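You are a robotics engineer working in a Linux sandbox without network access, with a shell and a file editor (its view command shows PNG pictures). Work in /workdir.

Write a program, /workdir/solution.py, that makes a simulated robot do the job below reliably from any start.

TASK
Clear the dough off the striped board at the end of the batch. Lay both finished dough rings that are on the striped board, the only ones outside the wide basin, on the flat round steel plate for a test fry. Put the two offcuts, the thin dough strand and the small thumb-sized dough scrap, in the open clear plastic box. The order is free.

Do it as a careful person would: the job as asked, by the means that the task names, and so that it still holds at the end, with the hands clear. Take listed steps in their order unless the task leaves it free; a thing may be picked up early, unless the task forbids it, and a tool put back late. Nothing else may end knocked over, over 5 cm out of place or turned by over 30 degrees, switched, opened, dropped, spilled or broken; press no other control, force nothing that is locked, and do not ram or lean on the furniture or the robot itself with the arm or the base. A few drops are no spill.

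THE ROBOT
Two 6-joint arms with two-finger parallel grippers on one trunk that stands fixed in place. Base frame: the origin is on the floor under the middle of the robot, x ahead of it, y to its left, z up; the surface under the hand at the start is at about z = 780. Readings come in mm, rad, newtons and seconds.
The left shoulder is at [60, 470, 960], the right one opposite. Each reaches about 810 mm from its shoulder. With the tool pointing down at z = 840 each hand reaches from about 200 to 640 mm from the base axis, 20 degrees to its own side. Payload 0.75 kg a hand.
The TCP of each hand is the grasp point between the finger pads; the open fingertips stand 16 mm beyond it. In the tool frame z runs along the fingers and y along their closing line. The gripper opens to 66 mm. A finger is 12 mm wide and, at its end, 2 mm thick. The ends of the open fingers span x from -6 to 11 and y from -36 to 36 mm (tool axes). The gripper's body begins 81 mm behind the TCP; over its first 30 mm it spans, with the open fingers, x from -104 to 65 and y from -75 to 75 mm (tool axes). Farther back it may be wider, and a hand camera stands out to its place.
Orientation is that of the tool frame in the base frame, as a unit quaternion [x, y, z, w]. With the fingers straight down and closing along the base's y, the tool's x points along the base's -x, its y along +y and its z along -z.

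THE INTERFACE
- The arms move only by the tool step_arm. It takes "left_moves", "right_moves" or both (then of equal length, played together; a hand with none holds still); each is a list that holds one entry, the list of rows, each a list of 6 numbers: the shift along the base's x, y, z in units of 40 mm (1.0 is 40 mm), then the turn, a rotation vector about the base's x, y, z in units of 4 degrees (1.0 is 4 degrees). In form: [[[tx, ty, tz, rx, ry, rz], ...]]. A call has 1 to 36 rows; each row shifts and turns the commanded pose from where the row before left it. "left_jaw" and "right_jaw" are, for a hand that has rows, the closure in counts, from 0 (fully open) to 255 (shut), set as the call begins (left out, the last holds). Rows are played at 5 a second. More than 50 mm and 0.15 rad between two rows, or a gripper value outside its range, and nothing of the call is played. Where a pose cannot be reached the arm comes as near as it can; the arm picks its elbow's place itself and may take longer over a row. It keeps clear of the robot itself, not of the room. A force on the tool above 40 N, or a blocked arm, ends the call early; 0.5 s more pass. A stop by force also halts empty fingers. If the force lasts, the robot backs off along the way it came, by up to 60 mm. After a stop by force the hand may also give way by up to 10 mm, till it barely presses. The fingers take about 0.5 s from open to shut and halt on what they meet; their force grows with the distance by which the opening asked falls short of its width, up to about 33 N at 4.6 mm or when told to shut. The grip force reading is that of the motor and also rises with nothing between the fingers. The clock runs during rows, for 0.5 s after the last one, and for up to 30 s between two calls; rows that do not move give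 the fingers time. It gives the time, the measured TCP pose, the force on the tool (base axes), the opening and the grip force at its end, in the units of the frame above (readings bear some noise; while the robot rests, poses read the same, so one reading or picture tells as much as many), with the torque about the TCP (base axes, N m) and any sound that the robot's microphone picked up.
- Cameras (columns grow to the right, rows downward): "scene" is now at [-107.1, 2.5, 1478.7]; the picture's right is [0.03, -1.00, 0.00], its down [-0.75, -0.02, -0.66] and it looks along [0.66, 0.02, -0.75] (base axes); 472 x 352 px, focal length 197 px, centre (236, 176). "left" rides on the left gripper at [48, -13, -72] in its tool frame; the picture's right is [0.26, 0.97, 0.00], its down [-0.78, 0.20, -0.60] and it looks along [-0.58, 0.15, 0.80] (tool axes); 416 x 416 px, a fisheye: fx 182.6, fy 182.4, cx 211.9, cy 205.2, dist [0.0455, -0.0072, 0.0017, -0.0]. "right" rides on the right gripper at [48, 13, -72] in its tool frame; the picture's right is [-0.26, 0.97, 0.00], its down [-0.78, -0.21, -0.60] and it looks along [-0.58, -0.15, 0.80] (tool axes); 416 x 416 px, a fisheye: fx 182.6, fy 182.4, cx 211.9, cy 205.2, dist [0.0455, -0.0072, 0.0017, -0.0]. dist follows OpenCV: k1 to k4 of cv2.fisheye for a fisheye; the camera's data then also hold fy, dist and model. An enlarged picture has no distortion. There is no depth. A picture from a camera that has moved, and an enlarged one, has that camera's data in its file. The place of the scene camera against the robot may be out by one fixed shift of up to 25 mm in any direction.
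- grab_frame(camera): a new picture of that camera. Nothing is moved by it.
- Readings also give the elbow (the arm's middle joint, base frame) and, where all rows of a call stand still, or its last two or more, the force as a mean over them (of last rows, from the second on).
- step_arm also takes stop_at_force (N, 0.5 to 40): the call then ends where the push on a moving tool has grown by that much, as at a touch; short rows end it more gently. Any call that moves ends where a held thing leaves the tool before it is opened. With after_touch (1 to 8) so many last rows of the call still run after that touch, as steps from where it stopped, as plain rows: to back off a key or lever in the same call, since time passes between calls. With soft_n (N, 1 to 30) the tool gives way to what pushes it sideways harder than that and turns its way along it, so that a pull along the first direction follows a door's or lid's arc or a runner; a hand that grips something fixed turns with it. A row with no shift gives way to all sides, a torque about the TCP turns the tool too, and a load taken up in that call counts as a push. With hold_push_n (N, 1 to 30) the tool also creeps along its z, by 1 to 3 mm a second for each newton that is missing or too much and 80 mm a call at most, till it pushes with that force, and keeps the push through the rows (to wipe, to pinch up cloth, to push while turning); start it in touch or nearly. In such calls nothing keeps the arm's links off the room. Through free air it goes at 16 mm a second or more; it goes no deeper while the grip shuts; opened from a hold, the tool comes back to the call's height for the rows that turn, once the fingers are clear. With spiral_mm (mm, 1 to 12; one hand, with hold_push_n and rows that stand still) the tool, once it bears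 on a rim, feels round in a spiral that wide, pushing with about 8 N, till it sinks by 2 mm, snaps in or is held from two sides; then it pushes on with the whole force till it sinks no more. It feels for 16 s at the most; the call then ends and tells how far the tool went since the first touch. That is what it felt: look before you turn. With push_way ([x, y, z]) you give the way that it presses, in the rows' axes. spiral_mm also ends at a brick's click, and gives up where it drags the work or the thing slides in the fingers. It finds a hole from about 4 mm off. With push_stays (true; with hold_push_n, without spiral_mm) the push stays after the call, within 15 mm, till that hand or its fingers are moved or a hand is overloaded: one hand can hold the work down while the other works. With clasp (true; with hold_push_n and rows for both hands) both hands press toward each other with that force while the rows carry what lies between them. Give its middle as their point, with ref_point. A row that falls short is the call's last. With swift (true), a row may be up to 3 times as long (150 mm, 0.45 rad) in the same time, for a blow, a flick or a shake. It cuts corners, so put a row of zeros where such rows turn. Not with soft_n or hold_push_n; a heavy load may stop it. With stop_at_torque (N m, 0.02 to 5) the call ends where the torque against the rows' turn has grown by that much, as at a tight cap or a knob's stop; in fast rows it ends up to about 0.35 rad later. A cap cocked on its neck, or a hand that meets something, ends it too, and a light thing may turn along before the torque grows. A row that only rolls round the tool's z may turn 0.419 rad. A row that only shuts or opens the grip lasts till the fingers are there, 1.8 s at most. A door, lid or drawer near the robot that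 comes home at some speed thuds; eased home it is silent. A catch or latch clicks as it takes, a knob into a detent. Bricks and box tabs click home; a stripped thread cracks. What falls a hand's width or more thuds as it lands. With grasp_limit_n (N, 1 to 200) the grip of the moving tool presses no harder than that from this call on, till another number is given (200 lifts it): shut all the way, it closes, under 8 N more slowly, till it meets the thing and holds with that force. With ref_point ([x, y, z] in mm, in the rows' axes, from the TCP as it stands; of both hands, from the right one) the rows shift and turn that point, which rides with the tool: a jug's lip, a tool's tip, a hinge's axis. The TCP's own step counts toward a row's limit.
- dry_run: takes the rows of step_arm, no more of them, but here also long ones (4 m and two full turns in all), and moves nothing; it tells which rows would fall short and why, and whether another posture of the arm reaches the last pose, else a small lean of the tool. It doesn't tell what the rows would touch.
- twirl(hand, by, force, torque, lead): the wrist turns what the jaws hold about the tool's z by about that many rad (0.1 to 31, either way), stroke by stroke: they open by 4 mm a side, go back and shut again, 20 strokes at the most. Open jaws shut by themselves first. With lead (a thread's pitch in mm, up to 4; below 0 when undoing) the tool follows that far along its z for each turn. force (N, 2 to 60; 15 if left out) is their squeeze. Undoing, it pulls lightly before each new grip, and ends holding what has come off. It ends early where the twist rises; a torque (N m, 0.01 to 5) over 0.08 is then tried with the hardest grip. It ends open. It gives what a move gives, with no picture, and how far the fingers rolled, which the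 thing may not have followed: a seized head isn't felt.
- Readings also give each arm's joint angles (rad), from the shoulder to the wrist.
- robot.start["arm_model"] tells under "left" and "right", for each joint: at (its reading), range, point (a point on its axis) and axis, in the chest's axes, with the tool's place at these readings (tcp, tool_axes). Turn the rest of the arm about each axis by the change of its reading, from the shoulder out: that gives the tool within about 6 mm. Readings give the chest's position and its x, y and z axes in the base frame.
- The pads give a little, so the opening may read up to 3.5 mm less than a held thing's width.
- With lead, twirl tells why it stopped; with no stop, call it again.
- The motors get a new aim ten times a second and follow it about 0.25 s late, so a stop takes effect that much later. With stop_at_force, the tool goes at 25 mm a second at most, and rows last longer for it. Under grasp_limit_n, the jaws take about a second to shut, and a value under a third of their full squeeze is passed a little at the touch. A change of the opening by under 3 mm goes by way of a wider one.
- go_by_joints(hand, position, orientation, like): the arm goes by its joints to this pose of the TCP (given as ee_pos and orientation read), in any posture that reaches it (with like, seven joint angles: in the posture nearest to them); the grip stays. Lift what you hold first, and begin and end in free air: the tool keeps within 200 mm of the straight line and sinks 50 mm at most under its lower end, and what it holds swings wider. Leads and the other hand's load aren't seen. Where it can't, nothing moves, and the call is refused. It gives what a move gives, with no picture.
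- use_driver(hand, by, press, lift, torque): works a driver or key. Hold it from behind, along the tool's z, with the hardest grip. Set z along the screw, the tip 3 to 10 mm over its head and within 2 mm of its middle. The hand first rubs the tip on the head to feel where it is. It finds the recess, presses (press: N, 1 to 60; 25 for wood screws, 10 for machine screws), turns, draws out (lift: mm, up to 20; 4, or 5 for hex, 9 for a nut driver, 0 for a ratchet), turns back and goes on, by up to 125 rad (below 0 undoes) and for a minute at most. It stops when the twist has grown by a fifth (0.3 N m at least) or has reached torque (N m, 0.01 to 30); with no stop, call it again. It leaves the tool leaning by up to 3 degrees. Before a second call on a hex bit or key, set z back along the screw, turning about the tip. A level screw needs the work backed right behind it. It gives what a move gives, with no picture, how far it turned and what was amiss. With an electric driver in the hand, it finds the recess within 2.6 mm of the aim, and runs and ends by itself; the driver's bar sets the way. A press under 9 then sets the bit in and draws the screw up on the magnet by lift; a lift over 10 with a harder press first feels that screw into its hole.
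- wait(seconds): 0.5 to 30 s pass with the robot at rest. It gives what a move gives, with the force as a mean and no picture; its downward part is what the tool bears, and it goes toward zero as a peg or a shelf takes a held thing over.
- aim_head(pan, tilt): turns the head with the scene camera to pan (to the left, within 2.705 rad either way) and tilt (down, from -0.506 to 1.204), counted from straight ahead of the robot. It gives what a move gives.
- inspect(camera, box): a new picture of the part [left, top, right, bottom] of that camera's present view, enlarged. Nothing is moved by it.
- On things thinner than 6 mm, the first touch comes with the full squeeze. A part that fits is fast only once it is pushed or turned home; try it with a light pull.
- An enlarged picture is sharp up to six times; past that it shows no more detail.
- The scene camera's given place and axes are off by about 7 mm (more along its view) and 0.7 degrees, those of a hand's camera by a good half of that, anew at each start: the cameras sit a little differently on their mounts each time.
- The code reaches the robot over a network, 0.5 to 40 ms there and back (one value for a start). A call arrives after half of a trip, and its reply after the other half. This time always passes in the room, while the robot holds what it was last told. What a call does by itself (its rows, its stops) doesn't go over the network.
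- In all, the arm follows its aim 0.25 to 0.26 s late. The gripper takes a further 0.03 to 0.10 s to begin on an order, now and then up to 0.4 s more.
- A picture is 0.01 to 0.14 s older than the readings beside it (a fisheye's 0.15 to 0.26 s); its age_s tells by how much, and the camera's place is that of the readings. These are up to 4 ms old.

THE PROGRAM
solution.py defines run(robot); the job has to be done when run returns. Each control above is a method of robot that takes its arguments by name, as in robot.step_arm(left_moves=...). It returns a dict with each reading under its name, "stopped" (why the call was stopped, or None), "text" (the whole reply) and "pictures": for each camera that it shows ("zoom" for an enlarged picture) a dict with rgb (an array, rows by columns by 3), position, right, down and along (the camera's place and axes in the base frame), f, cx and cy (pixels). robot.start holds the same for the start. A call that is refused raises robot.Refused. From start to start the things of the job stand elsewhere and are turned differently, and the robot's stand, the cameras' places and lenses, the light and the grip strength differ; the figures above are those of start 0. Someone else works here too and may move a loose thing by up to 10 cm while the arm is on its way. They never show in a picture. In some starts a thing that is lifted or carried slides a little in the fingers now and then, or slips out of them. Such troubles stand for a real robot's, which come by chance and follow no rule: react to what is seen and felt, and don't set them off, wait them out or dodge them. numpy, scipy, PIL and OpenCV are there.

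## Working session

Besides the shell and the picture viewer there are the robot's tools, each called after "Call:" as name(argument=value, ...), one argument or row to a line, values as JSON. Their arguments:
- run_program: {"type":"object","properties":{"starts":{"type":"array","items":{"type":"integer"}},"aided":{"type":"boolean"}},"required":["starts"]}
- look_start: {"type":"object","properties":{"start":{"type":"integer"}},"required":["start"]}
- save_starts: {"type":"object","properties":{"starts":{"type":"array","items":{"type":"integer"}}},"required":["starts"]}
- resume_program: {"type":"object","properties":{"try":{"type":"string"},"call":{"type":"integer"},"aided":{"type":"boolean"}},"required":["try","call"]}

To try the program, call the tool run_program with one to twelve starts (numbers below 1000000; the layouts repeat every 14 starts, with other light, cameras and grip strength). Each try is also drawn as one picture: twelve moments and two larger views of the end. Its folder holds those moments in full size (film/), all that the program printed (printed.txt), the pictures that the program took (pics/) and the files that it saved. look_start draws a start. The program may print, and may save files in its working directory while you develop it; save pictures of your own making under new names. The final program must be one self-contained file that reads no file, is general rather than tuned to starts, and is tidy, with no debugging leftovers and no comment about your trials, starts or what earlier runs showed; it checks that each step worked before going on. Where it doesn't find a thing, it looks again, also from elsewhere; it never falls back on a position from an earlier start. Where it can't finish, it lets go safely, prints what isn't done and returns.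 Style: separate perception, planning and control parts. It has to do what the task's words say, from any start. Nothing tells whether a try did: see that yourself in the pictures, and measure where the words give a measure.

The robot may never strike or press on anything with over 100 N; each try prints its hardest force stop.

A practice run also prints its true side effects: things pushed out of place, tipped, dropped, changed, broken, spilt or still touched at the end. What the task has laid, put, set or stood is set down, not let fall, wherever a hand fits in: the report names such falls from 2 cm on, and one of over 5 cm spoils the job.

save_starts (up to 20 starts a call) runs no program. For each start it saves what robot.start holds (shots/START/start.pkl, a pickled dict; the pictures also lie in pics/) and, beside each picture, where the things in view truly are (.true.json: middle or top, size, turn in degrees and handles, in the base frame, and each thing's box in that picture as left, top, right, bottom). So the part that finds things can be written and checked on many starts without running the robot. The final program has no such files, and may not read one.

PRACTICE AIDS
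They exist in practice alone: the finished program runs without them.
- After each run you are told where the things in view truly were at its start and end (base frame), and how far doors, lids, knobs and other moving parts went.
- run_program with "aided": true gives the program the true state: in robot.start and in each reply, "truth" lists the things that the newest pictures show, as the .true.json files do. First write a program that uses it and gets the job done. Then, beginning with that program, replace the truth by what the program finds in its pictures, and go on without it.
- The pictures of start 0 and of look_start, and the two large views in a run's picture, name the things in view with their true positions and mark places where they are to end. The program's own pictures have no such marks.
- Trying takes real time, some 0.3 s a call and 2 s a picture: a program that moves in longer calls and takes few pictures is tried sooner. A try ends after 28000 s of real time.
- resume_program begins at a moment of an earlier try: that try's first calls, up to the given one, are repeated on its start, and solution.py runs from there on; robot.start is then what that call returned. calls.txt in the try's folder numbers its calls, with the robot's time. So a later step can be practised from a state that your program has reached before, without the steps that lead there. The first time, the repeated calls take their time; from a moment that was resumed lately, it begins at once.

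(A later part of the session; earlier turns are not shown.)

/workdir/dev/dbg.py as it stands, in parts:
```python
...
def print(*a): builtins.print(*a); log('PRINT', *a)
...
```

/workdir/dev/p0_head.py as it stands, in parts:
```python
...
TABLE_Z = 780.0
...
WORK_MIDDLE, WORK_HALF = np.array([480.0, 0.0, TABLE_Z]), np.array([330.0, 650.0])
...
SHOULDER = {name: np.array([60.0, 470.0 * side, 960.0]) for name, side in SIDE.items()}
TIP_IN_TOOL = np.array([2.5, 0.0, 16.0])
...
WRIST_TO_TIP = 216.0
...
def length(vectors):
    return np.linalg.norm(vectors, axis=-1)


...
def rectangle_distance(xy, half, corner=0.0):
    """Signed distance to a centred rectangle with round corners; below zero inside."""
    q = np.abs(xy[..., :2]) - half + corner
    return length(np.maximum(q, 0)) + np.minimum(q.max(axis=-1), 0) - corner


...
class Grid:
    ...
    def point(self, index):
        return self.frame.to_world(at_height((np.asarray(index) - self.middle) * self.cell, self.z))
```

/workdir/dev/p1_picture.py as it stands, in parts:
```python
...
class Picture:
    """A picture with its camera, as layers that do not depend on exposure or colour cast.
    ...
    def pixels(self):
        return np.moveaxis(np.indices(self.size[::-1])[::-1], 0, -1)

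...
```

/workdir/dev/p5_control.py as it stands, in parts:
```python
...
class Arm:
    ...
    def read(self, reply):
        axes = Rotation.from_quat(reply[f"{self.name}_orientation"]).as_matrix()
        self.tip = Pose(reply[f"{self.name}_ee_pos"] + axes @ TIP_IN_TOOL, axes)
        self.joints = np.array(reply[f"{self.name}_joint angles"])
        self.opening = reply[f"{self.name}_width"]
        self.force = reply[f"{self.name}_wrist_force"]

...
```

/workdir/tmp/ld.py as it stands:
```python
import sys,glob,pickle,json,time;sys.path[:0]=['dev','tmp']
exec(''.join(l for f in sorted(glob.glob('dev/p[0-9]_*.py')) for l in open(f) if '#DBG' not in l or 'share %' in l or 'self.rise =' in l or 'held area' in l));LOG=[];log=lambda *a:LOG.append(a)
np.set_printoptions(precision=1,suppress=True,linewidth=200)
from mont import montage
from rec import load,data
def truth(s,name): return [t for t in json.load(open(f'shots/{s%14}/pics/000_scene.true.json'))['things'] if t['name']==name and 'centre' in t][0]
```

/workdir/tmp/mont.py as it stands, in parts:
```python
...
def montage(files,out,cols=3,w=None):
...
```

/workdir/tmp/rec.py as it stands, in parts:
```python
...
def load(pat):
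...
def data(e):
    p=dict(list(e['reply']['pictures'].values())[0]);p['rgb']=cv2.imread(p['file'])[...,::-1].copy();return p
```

```bash
cd /workdir && ls runs | tail -30 | xargs; grep -v -E '^  (mv|pic|touch|share|lift)' runs/041_start311/log.txt | cut -c1-230 | head -70
```

```text
024_start308 024_start309 025_start257 026_start257 027_start218 028_start218 029_start218 030_start218 031_start218 032_start218 033_start218 033_start257 033_start310 033_start311 033_start312 033_start313 033_start314 033_start315 039_start313 040_start313 041_start311 041_start312 041_start313 041_start316 041_start407 041_start453 041_start459 041_start496 041_start497 041_start6
calib left [-0.   1.1 -6.4] [ 0.1 -0.   0.1]
calib left [-0.   1.  -6.4] [ 0.1 -0.   0. ]
calib right [-2.7  0.9  4.7] [ 0.1 -0.1 -0.2]
calib right [-2.5  0.8  4.7] [ 0.2 -0.2 -0.3]
  plate score 0.93
  box score 0.87
TABLE [491.8 -69.2] [350.4 209.3] [ 291.6 -204. ] 74 rise 0.0
VIEWS [[('ring', 'board', 290, 1, [512, 50]), ('strand', 'board', 561, 1, [494, -99]), ('scrap', 'board', 717, 1, [450, -179]), ('ring', 'board', 312, 1, [433, 50])], [('ring', 'board', 209, 0, [513, 54]), ('ring', 'board', 263, 0
===== ring left [512.5  50.4 796. ] yaw -53 lean 14 w 22.1
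locate [515.8  40.4 901.1] shift [ 3.3 -9.6 -1.5] twist [ 2.5  0.5 -1.3] level 2.7
locate [513.   47.9 845.5] shift [  2.7 -10.1  -1.3] twist [ 2.2 -0.1 -1.7] level -0.3
seen [0.6 0.  0. ] width 22.7 336
locate [513.2  49.  824.9] shift [  2.8 -10.6  -1.3] twist [ 2.7 -0.1 -1.7] level 0.4
seen [ 0.1 -0.1  0. ] width 22.2 326
locate [513.5  51.5 810. ] shift [  2.4 -10.3  -1.4] twist [ 2.6 -0.2 -1.9] level 0.1
seen [-0.1  0.1  0. ] width 22.1 336
at grasp [ 0.9 -1.8 -0. ] width 22.1
  jaws 7 17.7 16.2 [512.9  47.1 797. ] [10.5, -9.3, 4.9]
  jaws 7 17.7 17.5 [513.   47.2 797.1] [-3.2, 2.0, 2.1]
held area 164.25
held area 149.5
  plate score 0.85
again [-0.5 -0.5  0. ] 0.0
  jaws 200 35.3 35.4 [327.6 216.7 789.3] [4.2, -3.7, -8.7]
held area 0.0
  plate score 0.91
  box score 0.86
TABLE [491.8 -69.2] [350.  209.1] [ 291.6 -204.1] 75 rise -0.0
VIEWS [[('strand', 'board', 565, 1, [493, -98]), ('scrap', 'board', 713, 1, [450, -179]), ('ring', 'board', 306, 1, [433, 50])], [('ring', 'board', 276, 0, [434, 52]), ('ring', 'plate', 289, 1, [321, 214])], [('ring', 'board', 335
===== ring left [433.5  50.2 796. ] yaw -48 lean 0 w 24.5
locate [433.5  51.6 902.8] shift [ 3.8 -8.7 -0.6] twist [ 2.3  0.  -1.5] level -0.3
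locate [431.9  50.9 843.6] shift [ 3.9 -9.5  0.5] twist [ 2.   0.1 -2.3] level -0.5
seen [0.2 0.  0. ] width 24.8 339
locate [432.9  50.6 824.8] shift [ 3.6 -9.6 -0.1] twist [ 2.2  0.  -2.3] level -0.0
seen [-0.1  0.   0. ] width 24.9 330
locate [433.2  52.1 810.8] shift [ 3.1 -9.4 -0.6] twist [ 2.1  0.2 -2.7] level 0.3
seen [ 0.1 -0.4  0. ] width 24.7 339
at grasp [ 0.  -0.4  0.7] width 24.7
  jaws 7 19.7 19.7 [430.5  47.3 796.7] [13.4, -15.5, 8.1]
held area 172.5
held area 156.75
  plate score 0.83
again [-1.5  0.5  0. ] 0.0
  jaws 200 37.4 37.2 [371.3 199.6 788.7] [2.4, -3.5, -10.0]
held area 0.0
  plate score 0.90
  box score 0.87
TABLE [491.9 -69.1] [349.7 209.3] [ 291.7 -204.1] 74 rise 0.0
VIEWS [[('strand', 'board', 569, 1, [494, -99]), ('scrap', 'board', 715, 1, [450, -179])], [('ring', 'plate', 286, 1, [367, 196]), ('ring', 'plate', 296, 1, [321, 214])], [('ring', 'board', 330, 0, [446, -180])], [('ring', 'plate'
===== strand right [494.5 -92.3 796. ] yaw -9 lean 4 w 5.9
locate [ 495.7 -100.9  904. ] shift [ 1.9 -9.1  0.6] twist [1.2 0.1 0.7] level 1.6
locate [494.7 -92.  845.9] shift [ 2.2 -9.3  0.6] twist [1.2 0.2 0.5] level 0.4
seen [-0.  -0.3  0. ] width 6.0 443
locate [495.1 -93.9 824.4] shift [ 2.2 -9.6  0.2] twist [ 1.3 -0.1  0.5] level 0.1
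seen [-0.1 -0.4  0. ] width 5.6 415
locate [494.6 -95.1 812.9] shift [  1.9 -10.8  -0.4] twist [ 1.2 -0.1  0.3] level -0.3
seen [-0.2 -0.9  0. ] width 5.9 388
at grasp [ 0.  -0.6 -0.2] width 5.9
  jaws 7 3.3 2.6 [495.  -96.4 796.6] [-0.7, -1.2, 3.0]
held area 13.75
held area 0.0
held area 0.0
PRINT Setback: the strand is not in the fingers
  plate score 0.90
  box score 0.86
TABLE [492. -69.] [349.7 209.4] [ 291.8 -204.2] 75 rise -0.0
VIEWS [[('strand', 'board', 299, 1, [534, -110]), ('strand', 'board', 221, 1, [497, -105]), ('scrap', 'board', 718, 1, [450, -179])], [('ring', 'plate', 287, 1, [367, 196]), ('ring', 'plate', 295, 1, [321, 214])], [('ring', 'board
===== strand right [ 530.6 -111.4  796. ] yaw -3 lean 11 w 16.5
locate [ 534.5 -113.8  901.8] shift [  1.8 -10.9  -0.4] twist [1.4 0.2 0.7] level 0.8
locate [ 529.4 -111.   845.3] shift [ 2.3 -9.8 -0.3] twist [ 1.1 -0.1  0.5] level -0.4
```

```bash
cd /workdir && awk '/===== strand right \[ 530/{f=1} f' runs/041_start311/log.txt | cut -c1-200 | head -70
```

```text
===== strand right [ 530.6 -111.4  796. ] yaw -3 lean 11 w 16.5
  mv r 22 [ 530.1 -100.7  912.4] err [  2.6  -2.2 -10.2] [-0.7  0.9  0.1] sl [ 1.1 -0.5] F [-24.4, -21.2, -4.5] w 35.7
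  pic 130 ['right'] 
  share 0.90 333
locate [ 534.5 -113.8  901.8] shift [  1.8 -10.9  -0.4] twist [1.4 0.2 0.7] level 0.8
  mv r 5 [ 530.1 -100.5  848.3] err [-3.1 -0.7 -2.8] [-0.4  0.1  0.1] sl [1.1 0.5] F [-11.0, -11.6, 1.2] w 34.7
  pic 132 ['right'] 
  share 0.94 242
locate [ 529.4 -111.   845.3] shift [ 2.3 -9.8 -0.3] twist [ 1.1 -0.1  0.5] level -0.4
seen [0.1 2.7 0. ] width 21.7 518
  mv r 2 [529.8 -98.9 823.2] err [-0.1 -1.3 -0. ] [-0.3  0.3 -0.1] sl [ 1.1 -0.1] F [-23.9, -19.8, 0.4] w 38.8
  pic 134 ['right'] 
  share 0.96 189
locate [ 531.4 -110.4  822.8] shift [  1.7 -10.2  -0.5] twist [ 0.9 -0.   0.4] level -0.6
seen [0.  0.8 0. ] width 24.5 549
  mv r 1 [530.4 -97.7 813.4] err [2.1 1.5 1. ] [ 0.5 -0.4  0. ] sl [1.1 0.5] F [0.8, 0.2, 5.7] w 41.7
  pic 136 ['right'] 
  share 0.95 177
locate [ 534.8 -106.   815.5] shift [ 2.3 -9.8  1.1] twist [ 0.9 -0.2  0.2] level 0.6
seen [0.  0.6 0. ] width 25.1 545
  mv r 3 [529.8 -97.6 801.9] err [-0.7  0.1  0.8] [ 0.2 -0.1  0.1] sl [1.1 0.5] F [5.9, 5.4, 4.9] w 41.7
  mv r 1 [529.1 -97.5 800.7] err [0.1 0.2 0.6] [-0. -0.  0.] sl [1.1 0.5] F [5.7, 4.6, 5.5] w 41.7
  touch 5.4 0.6
  mv r 1 [529.2 -97.3 799.3] err [-0.2 -0.3  0.1] [ 0.1 -0.   0. ] sl [1.1 0.5] F [5.6, 5.0, 6.3] w 41.7
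  touch 3.5 0.7
  mv r 1 [529.  -97.6 797.4] err [-0.3  0.3  0.3] [-0. -0.  0.] sl [1.1 0.5] F [7.2, 5.1, 8.1] w 41.8
  touch 1.8 1.0
  mv r 1 [528.7 -97.3 795.7] err [0.1 0.2 1.9] [-0.1 -0.1  0.2] sl [1.1 0.5] F [6.9, 6.3, 10.8] w 41.8
  touch 1.7 2.9
at grasp [-1.   0.4  1.7] width 25.1
  mv r 1 [528.9 -97.2 798.4] err [-0.1 -0.1 -0.8] [ 0.  0. -0.] sl [0.9 0.3] F [7.2, 6.5, 5.2] w 41.7
  lift 0.0
  jaws 7 3.3 0.2 [ 528.8 -109.1  799.1] [-12.1, -9.4, 3.2]
  jaws 7 3.3 0.3 [ 528.9 -109.   799.1] [-11.1, -9.1, 2.7]
  jaws 14 3.3 0.3 [ 529.  -108.9  799.1] [-9.8, -8.4, 2.8]
  jaws 200 3.3 3.7 [ 529.  -108.7  799.1] [-7.9, -6.9, 3.1]
ODD 148 ['stopped in row 4 (right hand): the force on the tool passed its limit at 40 N (the readings are from after the stop); the commanded pose is now the measured one']
  mv r 11 [526.6 -98.9 906.9] err [  -1.    -0.8 -104.3] [-1.7  2.  -0. ] sl [ 0.7 -0. ] F [9.4, 8.3, -0.3] w 0.2
ODD 149 ['stopped in row 2 (right hand): the force on the tool passed its limit at 40 N (the readings are from after the stop); the commanded pose is now the measured one']
  mv r 1 [529.8 -97.6 804.9] err [-4.1 -2.1 -2.3] [-0.6  0.5  0.2] sl [ 0.7 -0. ] F [8.8, 6.9, 0.7] w 0.3
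PRINT Setback: the right arm stopped in row 2 (right hand): the force on the tool passed its limit at 40 N (the readings are from after the stop); the commanded pose is now the measured one
ODD 150 ['stopped in row 3 (right hand): the force on the tool passed its limit at 40 N (the readings are from after the stop); the commanded pose is now the measured one']
  mv r 6 [525.8 -99.6 909.9] err [   0.    -0.1 -107.3] [-1.6  1.9 -0.4] sl [ 0.7 -0. ] F [7.9, 6.1, 0.6] w 0.3
PRINT Setback: the right arm stopped in row 3 (right hand): the force on the tool passed its limit at 40 N (the readings are from after the stop); the commanded pose is now the measured one
ODD 151 ['stopped in row 3 (right hand): the force on the tool passed its limit at 40 N (the readings are from after the stop); the commanded pose is now the measured one']
  mv r 6 [525.8 -99.7 909.9] err [   0.     0.  -107.3] [-1.6  1.9 -0.4] sl [ 0.7 -0. ] F [8.4, 5.6, 0.4] w 0.3
PRINT Setback: the right arm stopped in row 3 (right hand): the force on the tool passed its limit at 40 N (the readings are from after the stop); the commanded pose is now the measured one
ODD 152 ['stopped in row 3 (right hand): the force on the tool passed its limit at 40 N (the readings are from after the stop); the commanded pose is now the measured one']
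  mv r 6 [525.8 -99.7 909.9] err [   0.     0.  -107.2] [-1.6  1.9 -0.4] sl [ 0.7 -0. ] F [9.8, 6.6, 0.7] w 0.5
PRINT Setback: the right arm stopped in row 3 (right hand): the force on the tool passed its limit at 40 N (the readings are from after the stop); the commanded pose is now the measured one
ODD 153 ['stopped in row 3 (right hand): the force on the tool passed its limit at 40 N (the readings are from after the stop); the commanded pose is now the measured one']
  mv r 6 [525.8 -99.7 909.9] err [   0.     0.  -107.2] [-1.6  1.9 -0.4] sl [ 0.7 -0. ] F [6.4, 3.9, -0.1] w 0.5
PRINT Setback: the right arm stopped in row 3 (right hand): the force on the tool passed its limit at 40 N (the readings are from after the stop); the commanded pose is now the measured one
ODD 154 ['stopped in row 3 (right hand): the force on the tool passed its limit at 40 N (the readings are from after the stop); the commanded pose is now the measured one']
  mv r 6 [525.8 -99.7 909.9] err [   0.     0.  -107.2] [-1.6  1.9 -0.4] sl [ 0.7 -0. ] F [6.4, 2.9, -0.5] w 0.5
PRINT Setback: the right arm stopped in row 3 (right hand): the force on the tool passed its limit at 40 N (the readings are from after the stop); the commanded pose is now the measured one
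ODD 155 ['stopped in row 3 (right hand): the force on the tool passed its limit at 40 N (the readings are from after the stop); the commanded pose is now the measured one']
  mv r 6 [525.8 -99.7 909.9] err [   0.     0.  -107.2] [-1.6  1.9 -0.4] sl [ 0.7 -0. ] F [6.7, 4.5, -0.6] w 0.5
PRINT Setback: the right arm stopped in row 3 (right hand): the force on the tool passed its limit at 40 N (the readings are from after the stop); the commanded pose is now the measured one
ODD 156 ['stopped in row 2 (right hand): the force on the tool passed its limit at 40 N (the readings are from after the stop); the commanded pose is now the measured one']
  mv r 6 [525.8 -99.7 909.9] err [   0.     0.  -107.2] [-1.6  1.9 -0.4] sl [ 0.7 -0. ] F [6.7, 4.7, -0.7] w 0.7
PRINT Setback: the right arm stopped in row 2 (right hand): the force on the tool passed its limit at 40 N (the readings are from after the stop); the commanded pose is now the measured one
ODD 157 ['stopped in row 3 (right hand): the force on the tool passed its limit at 40 N (the readings are from after the stop); the commanded pose is now the measured one']
  mv r 6 [525.8 -99.7 909.9] err [   0.     0.  -107.2] [-1.6  1.9 -0.4] sl [ 0.7 -0. ] F [6.2, 5.1, -0.9] w 0.7
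PRINT Setback: the right arm stopped in row 3 (right hand): the force on the tool passed its limit at 40 N (the readings are from after the stop); the commanded pose is now the measured one
ODD 158 ['stopped in row 3 (right hand): the force on the tool passed its limit at 40 N (the readings are from after the stop); the commanded pose is now the measured one']
  mv r 6 [525.8 -99.7 909.9] err [   0.     0.  -107.2] [-1.6  1.9 -0.4] sl [ 0.7 -0. ] F [8.0, 6.2, -0.3] w 0.7
PRINT Setback: the right arm stopped in row 3 (right hand): the force on the tool passed its limit at 40 N (the readings are from after the stop); the commanded pose is now the measured one
ODD 159 ['stopped in row 3 (right hand): the force on the tool passed its limit at 40 N (the readings are from after the stop); the commanded pose is now the measured one']
  mv r 6 [525.8 -99.7 909.9] err [   0.     0.  -107.2] [-1.6  1.9 -0.4] sl [ 0.7 -0. ] F [9.2, 8.3, -0.1] w 0.7
```

```bash
cd /workdir && ls runs/041_start311 runs/041_start311/film; ls runs/041_start311/pics | tail -30 | xargs
```

```text
runs/041_start311:
calls.txt
film
film.png
log.txt
pics
printed.txt
rec.pkl
solution.py

runs/041_start311/film:
00_0s.png
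01_22s.png
02_35s.png
03_52s.png
04_63s.png
05_75s.png
06_92s.png
07_104s.png
08_117s.png
09_141s.png
10_162s.png
11_183s.png
123_right.json 123_right.png 125_right.json 125_right.png 127_right.json 127_right.png 130_right.json 130_right.png 141_zoom.json 141_zoom.png 144_zoom.json 144_zoom.png 145_zoom.json 145_zoom.png 147_scene.json 147_scene.png 148_zoom.json 148_zoom.png 149_zoom.json 149_zoom.png 150_zoom.json 150_zoom.png 152_right.json 152_right.png 155_right.json 155_right.png 157_right.json 157_right.png 159_right.json 159_right.png
```

```bash
cd /workdir && cat tmp/mont.py tmp/rec.py; python - <<'E'
import cv2,numpy as np
r='runs/041_start311/pics/'
ims=[cv2.resize(cv2.imread(r+n),(416,416)) for n in ['141_zoom.png','144_zoom.png','148_zoom.png','152_right.png','157_right.png','159_right.png']]
cv2.imwrite('tmp/o.jpg',np.vstack([np.hstack(ims[:3]),np.hstack(ims[3:])]))
E
tail -22 runs/041_start311/calls.txt | cut -c1-200 | head -12
```

```text
import cv2,numpy as np,sys,os
def montage(files,out,cols=3,w=None):
    ims=[]
    for f in files:
        im=cv2.imread(f) if isinstance(f,str) else f
        if w: im=cv2.resize(im,(w,int(im.shape[0]*w/im.shape[1])),interpolation=cv2.INTER_CUBIC if w>im.shape[1] else cv2.INTER_AREA)
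        if isinstance(f,str): cv2.putText(im,os.path.basename(f)[:-4],(4,14),0,.5,(0,0,255),1)
        ims.append(im)
    H=max(i.shape[0] for i in ims);W=max(i.shape[1] for i in ims)
    rows=(len(ims)+cols-1)//cols
    M=np.zeros((rows*H,cols*W,3),np.uint8)
    for k,i in enumerate(ims): M[k//cols*H:k//cols*H+i.shape[0],k%cols*W:k%cols*W+i.shape[1]]=i
    cv2.imwrite(out,M)
if __name__=='__main__':
    montage(sys.argv[3:],'/workdir/tmp/o.jpg',int(sys.argv[1]),int(sys.argv[2]))
import pickle,glob,cv2,os
def load(pat):
    run=sorted(glob.glob(f'runs/{pat}'))[-1];R=pickle.load(open(f'{run}/rec.pkl','rb'))
    files=sorted([f for f in glob.glob(f'{run}/pics/*.png') if not os.path.basename(f).startswith('000')],key=lambda f:int(os.path.basename(f).split('_')[0]))
    k=0
    for c in R[0]['reply']['pictures']: R[0]['reply']['pictures'][c]['file']=f'{run}/pics/000_{c}.png'
    for e in R[1:]:
        for c,p in e['reply']['pictures'].items():
            if k<len(files): p['file']=e['file']=files[k];assert c in files[k],(c,files[k])
            k+=1
    if k!=len(files): print('pictures',k,'files',len(files))
    return R
def data(e):
    p=dict(list(e['reply']['pictures'].values())[0]);p['rgb']=cv2.imread(p['file'])[...,::-1].copy();return p
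140 159.5 s step_arm
141 160.2 s step_arm
142 160.9 s step_arm
143 161.6 s step_arm
144 165.3 s step_arm
145 166.7 s step_arm
146 168.0 s step_arm
147 169.3 s step_arm
148 170.6 s step_arm
149 171.6 s step_arm
150 172.6 s step_arm
151 173.6 s step_arm
```

View /workdir/tmp/o.jpg

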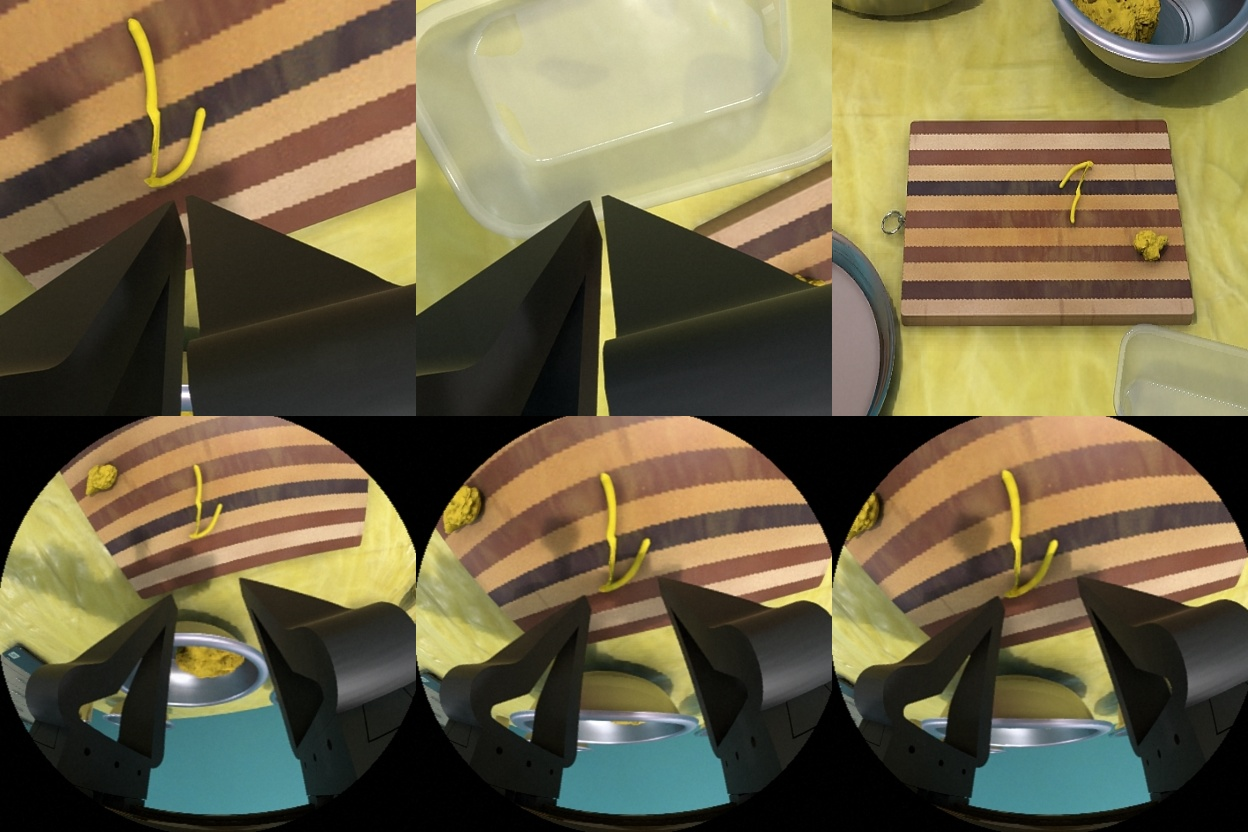

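View /workdir/runs/041_start311/film.png

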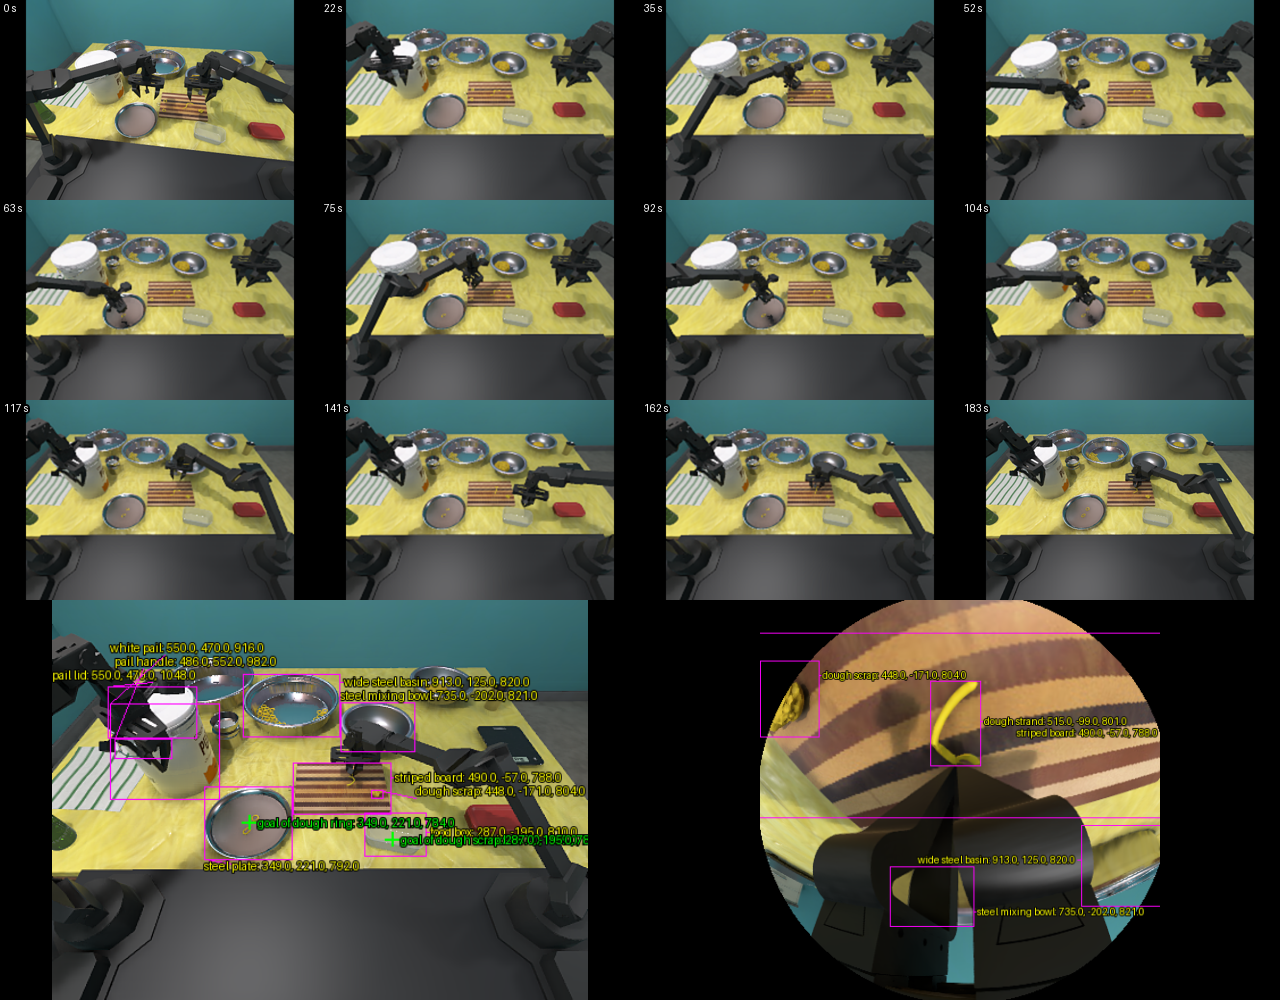

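```bash
cd /workdir && for s in 312 316 497 453 6; do echo "== $s"; grep -E '=====|PRINT|jaws|at grasp|ODD' runs/041_start$s/log.txt | awk '/===== strand/{f=1} f||/PRINT/' | cut -c1-130 | head -24; done
```

```text
== 312
===== strand right [485.7 -91.8 796. ] yaw 1 lean 1 w 6.4
at grasp [-0.7  0.3 -0.2] width 5.2
  jaws 7 3.3 3.5 [484.5 -92.6 796.3] [14.1, 12.9, 6.2]
  jaws 200 22.1 22.0 [484.3 -97.2 800.4] [-1.7, -1.1, 3.6]
  jaws 200 36.0 36.0 [486.9 -94.2 837.7] [-0.6, 1.0, -7.1]
PRINT Setback: the strand is not in the fingers
===== strand right [ 486.7 -101.4  796. ] yaw 51 lean 2 w 5.9
at grasp [ 0.5 -1.1  0.3] width 4.9
  jaws 7 3.3 4.3 [ 484.9 -102.4  796.5] [6.6, 7.4, 5.1]
  jaws 7 3.3 4.3 [ 484.9 -102.3  796.5] [6.6, 6.3, 4.4]
  jaws 14 3.3 4.3 [ 484.9 -102.3  796.5] [5.3, 5.3, 5.5]
  jaws 200 3.3 4.1 [ 484.6 -102.7  796.9] [-16.9, -14.6, 0.3]
  jaws 200 22.1 22.0 [ 480.6 -103.5  800.4] [-18.0, -15.4, 1.2]
  jaws 200 36.0 36.0 [484.4 -99.7 841.7] [17.3, 15.2, -2.9]
  jaws 200 22.1 22.0 [484.4 -99.4 842.2] [11.2, 9.7, -4.7]
  jaws 200 11.1 11.0 [ 483.5 -103.3  796.7] [-16.1, -12.9, 3.3]
  jaws 200 32.1 31.9 [ 484.9 -104.7  796.8] [-6.8, -6.7, 5.4]
  jaws 200 22.1 22.0 [ 484.7 -104.4  796.7] [4.6, 4.0, 7.5]
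  jaws 200 36.0 36.0 [ 486.5 -102.7  837.1] [0.2, 0.9, -8.1]
PRINT Setback: the strand is not in the fingers
===== strand right [ 480.8 -112.1  796. ] yaw 60 lean 0 w 8.3
at grasp [ 0.1 -1.6 -0.3] width 3.7
  jaws 7 3.3 3.8 [ 477.9 -114.3  796.5] [-18.8, -16.5, 1.4]
  jaws 200 21.8 21.8 [ 474.8 -112.9  802.3] [1.3, 0.1, 3.8]
== 316
===== strand right [486.6 -88.9 796. ] yaw -8 lean 3 w 5.9
at grasp [ 0.2 -1.5 -0.3] width 5.4
  jaws 7 3.3 0.0 [485.8 -93.2 796.4] [9.3, 7.5, 6.2]
  jaws 7 3.3 3.8 [486.  -93.6 796.1] [13.2, 11.5, 6.2]
  jaws 200 22.1 22.1 [482.1 -90.7 804.1] [4.9, 3.9, 4.2]
PRINT Setback: the strand is not in the fingers
===== strand right [466.6 -73.9 796. ] yaw 4 lean 3 w 6.5
at grasp [-1.  -2.1  0.1] width 5.9
  jaws 7 3.3 4.1 [465.2 -78.9 797.3] [-13.0, -12.1, 1.1]
  jaws 200 22.1 22.1 [462.2 -77.7 802.7] [6.8, 5.0, 5.3]
  jaws 200 36.1 36.0 [464.9 -75.1 843. ] [-1.5, -2.2, -7.5]
PRINT Setback: the strand is not in the fingers
===== strand right [450.8 -97.7 796. ] yaw -16 lean 0 w 4.3
at grasp [-3.6 -0.8  0.9] width 4.0
  jaws 7 3.3 2.6 [ 444.6 -101.   797.1] [-13.4, -13.0, 1.4]
  jaws 200 20.6 20.6 [ 448.7 -101.9  804.8] [3.7, 3.4, 5.1]
  jaws 200 34.6 34.8 [ 451.2 -100.1  841.4] [6.4, 6.5, -7.2]
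PRINT Setback: the strand is not in the fingers
===== strand right [431.9 -97.  796. ] yaw -5 lean 0 w 4.2
at grasp [0.7 1.5 1.9] width 3.8
  jaws 7 3.3 2.4 [431.3 -93.9 797.8] [0.3, 0.0, 3.1]
PRINT Setback: the strand is not in the fingers
===== strand right [ 437.8 -112.9  796. ] yaw -7 lean 0 w 3.0
at grasp [-1.  -0.2  1.3] width 2.2
== 497
===== strand right [500.1 -69.  796. ] yaw 2 lean 10 w 6.7
at grasp [-0.3  0.3  0.2] width 5.4
  jaws 7 3.3 4.2 [499.6 -71.9 797.3] [-20.0, -20.3, 0.9]
  jaws 200 22.0 22.1 [498.7 -73.6 804.3] [-9.6, -8.8, 2.4]
  jaws 200 36.1 36.0 [504.3 -70.9 846.2] [21.5, 20.5, -1.5]
  jaws 200 22.0 22.1 [503.9 -71.4 846.7] [1.8, 0.8, -5.3]
  jaws 200 11.0 11.0 [499.7 -69.8 796.9] [-12.9, -12.9, 3.4]
  jaws 200 32.0 32.0 [500.1 -70.4 796.8] [-4.3, -4.5, 6.1]
  jaws 200 22.0 22.2 [499.7 -70.  796.8] [-4.5, -4.8, 5.8]
  jaws 200 36.1 36.0 [500.  -69.8 838.9] [-1.8, -2.7, -7.8]
PRINT Setback: the strand is not in the fingers
===== ring right [487.5 -70.5 796. ] yaw 23 lean 42 w 22.1
at grasp [0.7 1.9 0.2] width 15.7
  jaws 7 12.6 12.3 [501.3 -60.8 800.3] [-0.5, -0.8, -0.3]
  jaws 200 30.3 30.2 [499.4 -64.9 807.1] [0.0, 0.8, 3.9]
PRINT Setback: the ring is not in the fingers
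===== ring right [485.2 -71.7 796. ] yaw 23 lean 43 w 22.8
at grasp [-0.6 -0.1  0.3] width 14.1
  jaws 7 11.3 11.5 [497.  -57.5 799.7] [-0.4, 0.6, 2.8]
  jaws 200 29.5 29.6 [498.6 -59.3 806.3] [2.5, 3.9, 3.4]
PRINT Setback: the ring is not in the fingers
===== ring right [484.  -72.4 796. ] yaw 43 lean 42 w 19.5
at grasp [2.3 1.6 1. ] width 17.3
  jaws 7 13.9 14.7 [492.9 -65.6 800.7] [2.2, 3.9, 0.9]
== 453
PRINT Setback: the ring is not in the fingers
===== strand right [532.2 -72.8 796. ] yaw 0 lean 18 w 7.1
at grasp [1.5 1.6 0.3] width 6.3
  jaws 7 3.3 3.6 [535.7 -72.7 798.8] [-7.6, -8.6, 2.7]
  jaws 200 21.6 21.6 [ 357.2 -203.   788.2] [-10.0, -8.4, 3.0]
  jaws 200 35.6 35.8 [ 357.9 -204.1  824.4] [1.3, 0.7, -8.0]
===== scrap right [ 488.  -158.5  796. ] yaw 56 lean 0 w 28.0
at grasp [-0.6 -1.1  0.4] width 22.5
  jaws 7 16.9 17.1 [ 488.3 -160.6  796.6] [2.1, -0.2, 0.7]
  jaws 200 34.8 35.0 [ 354.3 -175.   785.2] [-0.8, -0.5, 3.9]
  jaws 200 49.0 49.0 [ 358.6 -172.3  824.4] [4.7, 4.5, -7.4]
== 6
===== strand right [503.2 -99.6 796. ] yaw -10 lean 5 w 5.7
PRINT Setback: the strand is not where it was seen
===== strand right [496.2 -98.2 796. ] yaw 0 lean 4 w 6.2
PRINT Setback: the strand is not where it was seen
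===== strand right [498.1 -98.4 796. ] yaw 0 lean 5 w 6.1
PRINT Setback: the strand is not where it was seen
===== strand right [503.1 -99.6 796. ] yaw -10 lean 6 w 5.7
PRINT Setback: the strand is not where it was seen
===== strand right [495.9 -98.1 796. ] yaw 1 lean 4 w 6.3
PRINT Setback: the strand is not where it was seen
===== strand right [498.  -98.7 796. ] yaw -10 lean 5 w 6.1
PRINT Setback: the strand is not where it was seen
===== strand right [503.  -99.7 796. ] yaw -10 lean 6 w 5.9
PRINT Setback: the strand is not where it was seen
===== strand right [500.8 -99.1 796. ] yaw -10 lean 6 w 5.8
PRINT Setback: the strand is not where it was seen
===== strand right [497.2 -98.3 796. ] yaw 0 lean 4 w 6.1
PRINT Setback: the strand is not where it was seen
===== strand right [497.4 -98.6 796. ] yaw 0 lean 4 w 6.1
PRINT Setback: the strand is not where it was seen
===== strand right [497.1 -98.3 796. ] yaw 0 lean 4 w 6.2
PRINT Setback: the strand is not where it was seen
===== strand right [503.1 -99.7 796. ] yaw -10 lean 7 w 5.7
PRINT Setback: the strand is not where it was seen
```

```bash
cd /workdir && cat > tmp/fr.py <<'E'
exec(open('tmp/ld.py').read())
rows=[]
for run in sorted(glob.glob('runs/0[2-9]*/rec.pkl')):
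    R=pickle.load(open(run,'rb'))
    if len(R)<60: continue
    for e in R[1:]:
        if e['name']!='step_arm': continue
        h='left' if 'left_moves' in e['kw'] else 'right';r=e['reply']
        ax=Rotation.from_quat(r[h+'_orientation']).as_matrix();tip=r[h+'_ee_pos']+ax@TIP_IN_TOOL
        w=tip-WRIST_TO_TIP*ax[:,2];F=np.array(r[h+'_wrist_force'])
        rows.append((length(w-SHOULDER[h]),length(F),r[h+'_joint angles'][3],run.split('/')[1],h,bool(r['stopped'] and 'force' in r['stopped'])))
d=np.array([r[:3] for r in rows])
for lo in range(440,600,10):
    m=(d[:,0]>=lo)&(d[:,0]<lo+10)
    if m.any(): print(lo,m.sum(),np.percentile(d[m,1],[50,90,99,100]),'elbow %.2f'%np.median(d[m,2]),sum(r[5] for r,k in zip(rows,m) if k))
import collections
print(collections.Counter((r[3],r[4],int(r[0])//5*5) for r in rows if r[5]))
E
python tmp/fr.py
```

```text
440 67 [ 9.5 14.5 18.4 20.1] elbow 1.67 0
450 24 [ 9.5 17.9 18.6 18.6] elbow 1.64 0
460 8 [ 9.  16.2 17.  17. ] elbow 1.59 0
470 9 [ 8.5 12.1 13.3 13.4] elbow 1.50 0
480 98 [ 7.6 12.1 15.7 16.3] elbow 1.45 0
490 245 [ 7.3 12.5 16.7 18.8] elbow 1.42 0
500 100 [ 8.3 13.5 17.9 21.3] elbow 1.36 0
510 69 [ 9.8 20.4 22.  23. ] elbow 1.29 0
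520 40 [ 9.1 21.2 22.1 22.6] elbow 1.23 0
530 127 [ 7.7 14.  21.7 22.2] elbow 1.15 0
540 100 [ 8.  13.  24.6 24.7] elbow 1.09 0
550 369 [ 9.  19.8 27.1 31.9] elbow 0.99 0
560 689 [ 9.2 23.  31.2 35. ] elbow 0.90 0
570 765 [ 9.9 26.4 34.7 36.4] elbow 0.83 14
580 292 [19.1 33.1 35.7 38.4] elbow 0.71 4
590 98 [28.3 36.2 38.  38.5] elbow 0.56 1
Counter({('041_start311', 'right', 570): 14, ('041_start316', 'left', 580): 3, ('023_start302', 'left', 585): 1, ('023_start309', 'left', 590): 1})
```

```bash
cd /workdir && grep -v -E '^  (mv|pic|share)' runs/041_start453/log.txt | awk '/===== ring/{f=1} /===== strand/{exit} f' | grep -E '=====|PRINT|jaws|at grasp|ODD|held|touch' | cut -c1-130 | head -50; cat tmp/gs.py; python tmp/gs.py strand '02[34]*' | cut -c1-150
```

```text
===== ring left [553.7  70.8 796. ] yaw -29 lean 19 w 23.7
  touch 4.2 0.2
  touch 2.6 0.6
  touch 0.9 0.9
  touch 1.0 3.0
  touch 1.0 5.0
at grasp [1.3 0.1 0.9] width 22.9
  jaws 7 18.3 18.2 [556.5  69.9 799.2] [4.1, -3.7, 3.3]
held area 139.75
held area 120.5
  touch 4.4 0.0
  touch 2.7 0.3
  touch 1.5 1.1
  touch 1.6 3.2
  jaws 200 36.2 36.4 [370.8 236.2 791.4] [1.0, -1.6, -9.1]
held area 0.0
===== ring left [475.3  70.5 796. ] yaw -44 lean 7 w 26.0
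  touch 6.2 0.4
  touch 1.9 0.0
  touch 1.8 1.9
  touch 1.7 3.8
at grasp [ 1.9 -0.2  1.8] width 25.5
  jaws 7 20.4 20.2 [476.6  70.9 798.6] [-3.5, 5.6, 3.1]
held area 12.5
held area 0.0
held area 0.0
PRINT Setback: the ring is not in the fingers
===== ring left [474.1  68.9 796. ] yaw -84 lean 9 w 24.2
  touch 1.3 0.0
  touch 0.6 1.3
  touch 0.5 3.2
  touch 0.4 5.1
at grasp [-1.5  0.1  0.4] width 25.2
  jaws 7 20.2 20.4 [470.   69.2 797.7] [7.6, -6.3, 4.1]
held area 151.75
held area 135.25
  touch 3.9 0.0
  touch 2.5 0.6
  touch 2.5 2.6
  touch 2.6 4.7
  jaws 200 38.4 38.4 [426.3 231.6 792.7] [2.7, -1.4, -6.8]
held area 0.0
import glob,sys,re,numpy as np
num=lambda s:[float(x) for x in re.findall(r'-?\d+\.?\d*',s)]
for pat in sys.argv[2:]:
  for run in sorted(glob.glob('runs/'+pat)):
    try: L=open(run+'/log.txt').read()
    except: continue
    for part in L.split('===== ')[1:]:
        ls=part.split('\n');kind=ls[0].split()[0]
        if kind not in sys.argv[1]: continue
        lean=float(re.search(r'lean (-?\d+)',ls[0]).group(1))
        ag=[l for l in ls if l.startswith('at grasp')]
        if not ag: continue
        a=num(ag[0]);i=ls.index(ag[0]);J=[]
        for l in ls[i:]:
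            if l.startswith('  jaws'): J.append(num(l))
            if l.startswith('held'): break
        held=[num(l)[0] for l in ls[i:] if l.startswith('held')][:2]
        if not J: continue
        touch=796+a[2]+5.1*abs(np.sin(np.radians(lean)))
        print(run[5:],kind,'lean %2d w %.1f off %.1f %.1f'%(lean,a[3],a[0],a[1]),'rise %.1f'%(J[-1][5]-touch),'cmd',J[0][1],[j[2] for j in J],held,'FAIL' if 'Setback' in part else '','STUCK'*part.count('STUCK'))
023_start300 strand lean  8 w 5.7 off -0.6 -0.5 rise -0.3 cmd 2.0 [1.8] [85.5, 78.0]  
023_start301 strand lean  7 w 5.8 off -2.1 -0.8 rise -0.2 cmd 2.0 [1.5] [80.0, 71.5]  
023_start302 strand lean  8 w 5.4 off -1.3 -0.7 rise -0.6 cmd 2.0 [1.7] [91.0, 95.25]  
023_start303 strand lean  6 w 5.8 off -1.3 1.0 rise -0.1 cmd 2.0 [0.9, 1.2] [59.0, 70.5]  
023_start304 strand lean  0 w 5.2 off -0.3 -1.0 rise 0.2 cmd 2.0 [2.0] [80.25, 60.0]  
023_start305 strand lean  4 w 5.5 off -1.8 -1.6 rise 0.0 cmd 2.0 [1.9] [101.5, 88.25]  STUCK
023_start306 strand lean  2 w 6.0 off 0.9 -0.6 rise 0.3 cmd 2.0 [1.7] [117.0, 92.5]  
023_start307 strand lean  4 w 5.7 off 0.4 -0.6 rise 0.3 cmd 2.0 [1.5] [96.75, 96.25]  STUCK
023_start308 strand lean  0 w 6.2 off -3.5 -0.7 rise -0.1 cmd 2.0 [2.0] [78.75, 69.5]  STUCKSTUCK
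023_start309 strand lean  2 w 6.0 off -0.9 -2.1 rise 0.1 cmd 2.0 [1.4] [100.0, 106.25]  STUCK
024_start218 strand lean  0 w 6.3 off -0.6 -0.3 rise 1.8 cmd 2.0 [2.0] [114.0, 106.25]  STUCKSTUCKSTUCKSTUCKSTUCK
024_start257 strand lean 10 w 6.2 off -3.0 -1.4 rise 0.6 cmd 2.0 [2.3] [131.0, 95.25]  
024_start301 strand lean  9 w 6.0 off -0.3 -0.3 rise 0.8 cmd 2.0 [2.1] [109.25, 102.75]  
024_start306 strand lean  3 w 5.8 off 0.1 -0.9 rise 1.1 cmd 2.0 [2.0] [128.0, 87.5]  
024_start308 strand lean  0 w 6.1 off 0.3 1.1 rise 0.2 cmd 2.0 [2.0] [61.0, 58.75]  
024_start309 strand lean  5 w 5.7 off 0.8 0.7 rise -0.0 cmd 2.0 [1.4] [76.75, 64.0]  
```

```bash
cd /workdir && cat > tmp/t6.py <<'E'
exec(open('tmp/ld.py').read())
R=load('041_start6')
P=[e for e in R[1:] if e['name']=='grab_frame' and e['kw']['camera']=='right']
t=Picture(data(P[0])).tint;print(t)
montage([P[0]['file'],P[1]['file'],P[2]['file']],'tmp/o.jpg',3)
E
python tmp/t6.py
```

```text
Tint(light=np.float32(5.152051), red=np.float32(0.008969784), blue=np.float32(-0.19555235), excess=np.float64(0.1794380658828727))
```

View /workdir/tmp/o.jpg

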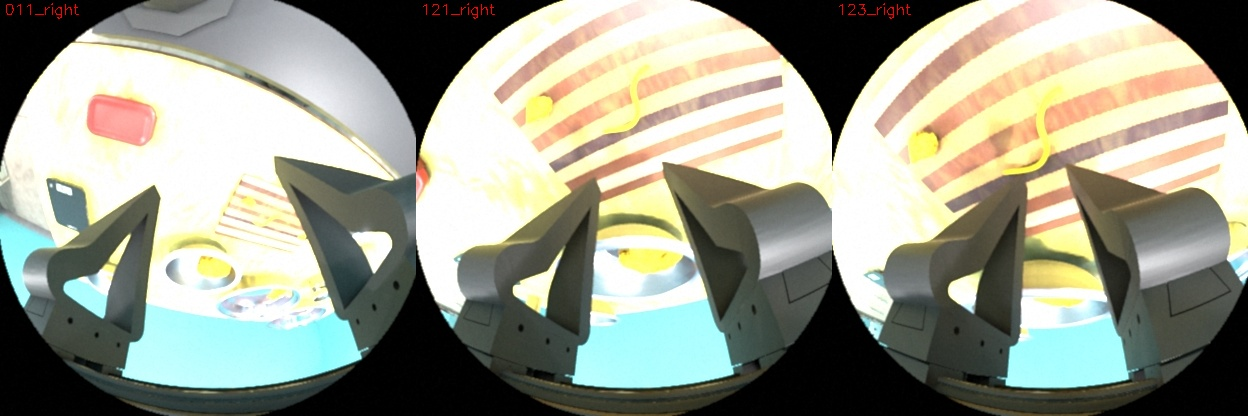

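```bash
cd /workdir && cat tmp/tint2.py; cat > tmp/tint3.py <<'E'
exec(open('tmp/ld.py').read())
import os
rows=[]
for s in sorted(int(x) for x in os.listdir('shots')):
    st=pickle.load(open(f'shots/{s}/start.pkl','rb'))
    for c,d in st['pictures'].items():
        p=Picture(d);t=p.tint
        table = rectangle_distance(p.point(p.pixels(), TABLE_Z) - WORK_MIDDLE, WORK_HALF) < 0
        rows.append((s,c,t.light,t.red,t.blue,t.excess,p.glare[table].mean()))
A=np.array([r[2:] for r in rows]);np.set_printoptions(precision=2)
for name,m in (('clear',A[:,4]<0.05),('glare',A[:,4]>=0.05)):
    print(name,m.sum());print(np.percentile(A[m],[0,1,5,50,95,99,100],axis=0).T)
for r in sorted(rows,key=lambda r:-r[-1])[:14]: print(r[:2],np.array(r[2:]))
E
python tmp/tint3.py
```

```text
exec(open('tmp/ld.py').read())
out={c:[] for c in('scene','left','right')}
for d in sorted(glob.glob('shots/*/start.pkl')):
    s=pickle.load(open(d,'rb'))
    for c in out: t=Picture(s['pictures'][c]).tint;out[c].append((int(d.split('/')[1]),np.exp(t.light),t.red,t.blue,t.excess))
for c in out:
    a=np.array(out[c]);print(c,len(a))
    for j,n in enumerate('light red blue excess'.split(),1):
        o=np.argsort(a[:,j]);f=lambda I:' '.join('%d:%.2f'%(a[i,0],a[i,j]) for i in I)
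        print('  ',n,'med %.2f'%np.median(a[:,j]),'|',f(o[:3]),'|',f(o[-3:]))
clear 571
[[ 4.67  4.99  5.09  5.28  5.45  5.49  5.51]
 [-0.12 -0.01  0.01  0.06  0.12  0.14  0.2 ]
 [-0.72 -0.7  -0.66 -0.58 -0.5  -0.45 -0.36]
 [ 0.    0.    0.    0.    0.    0.    0.  ]
 [ 0.    0.    0.    0.    0.02  0.04  0.05]]
glare 71
[[ 5.25  5.33  5.38  5.44  5.48  5.49  5.51]
 [-0.   -0.    0.02  0.05  0.09  0.11  0.11]
 [-0.66 -0.66 -0.64 -0.55 -0.47 -0.4  -0.27]
 [ 0.    0.    0.    0.    0.14  0.25  0.25]
 [ 0.06  0.06  0.06  0.12  0.28  0.41  0.6 ]]
(6, 'right') [ 5.25  0.02 -0.27  0.25  0.6 ]
(257, 'left') [ 5.45  0.05 -0.52  0.25  0.33]
(407, 'right') [ 5.45  0.04 -0.55  0.14  0.32]
(459, 'scene') [ 5.42  0.04 -0.58  0.02  0.31]
(478, 'left') [ 5.47  0.05 -0.53  0.14  0.25]
(453, 'left') [ 5.46  0.05 -0.63  0.17  0.22]
(19, 'right') [ 5.46  0.08 -0.6   0.11  0.22]
(221, 'right') [ 5.4   0.02 -0.54  0.02  0.22]
(417, 'right') [ 5.43  0.04 -0.51  0.05  0.21]
(223, 'left') [ 5.44  0.05 -0.51  0.14  0.21]
(243, 'right') [ 5.43  0.05 -0.51  0.02  0.21]
(19, 'left') [ 5.45  0.08 -0.61  0.02  0.21]
(479, 'right') [ 5.42  0.04 -0.5   0.03  0.21]
(468, 'right') [ 5.42  0.06 -0.53  0.    0.19]
```

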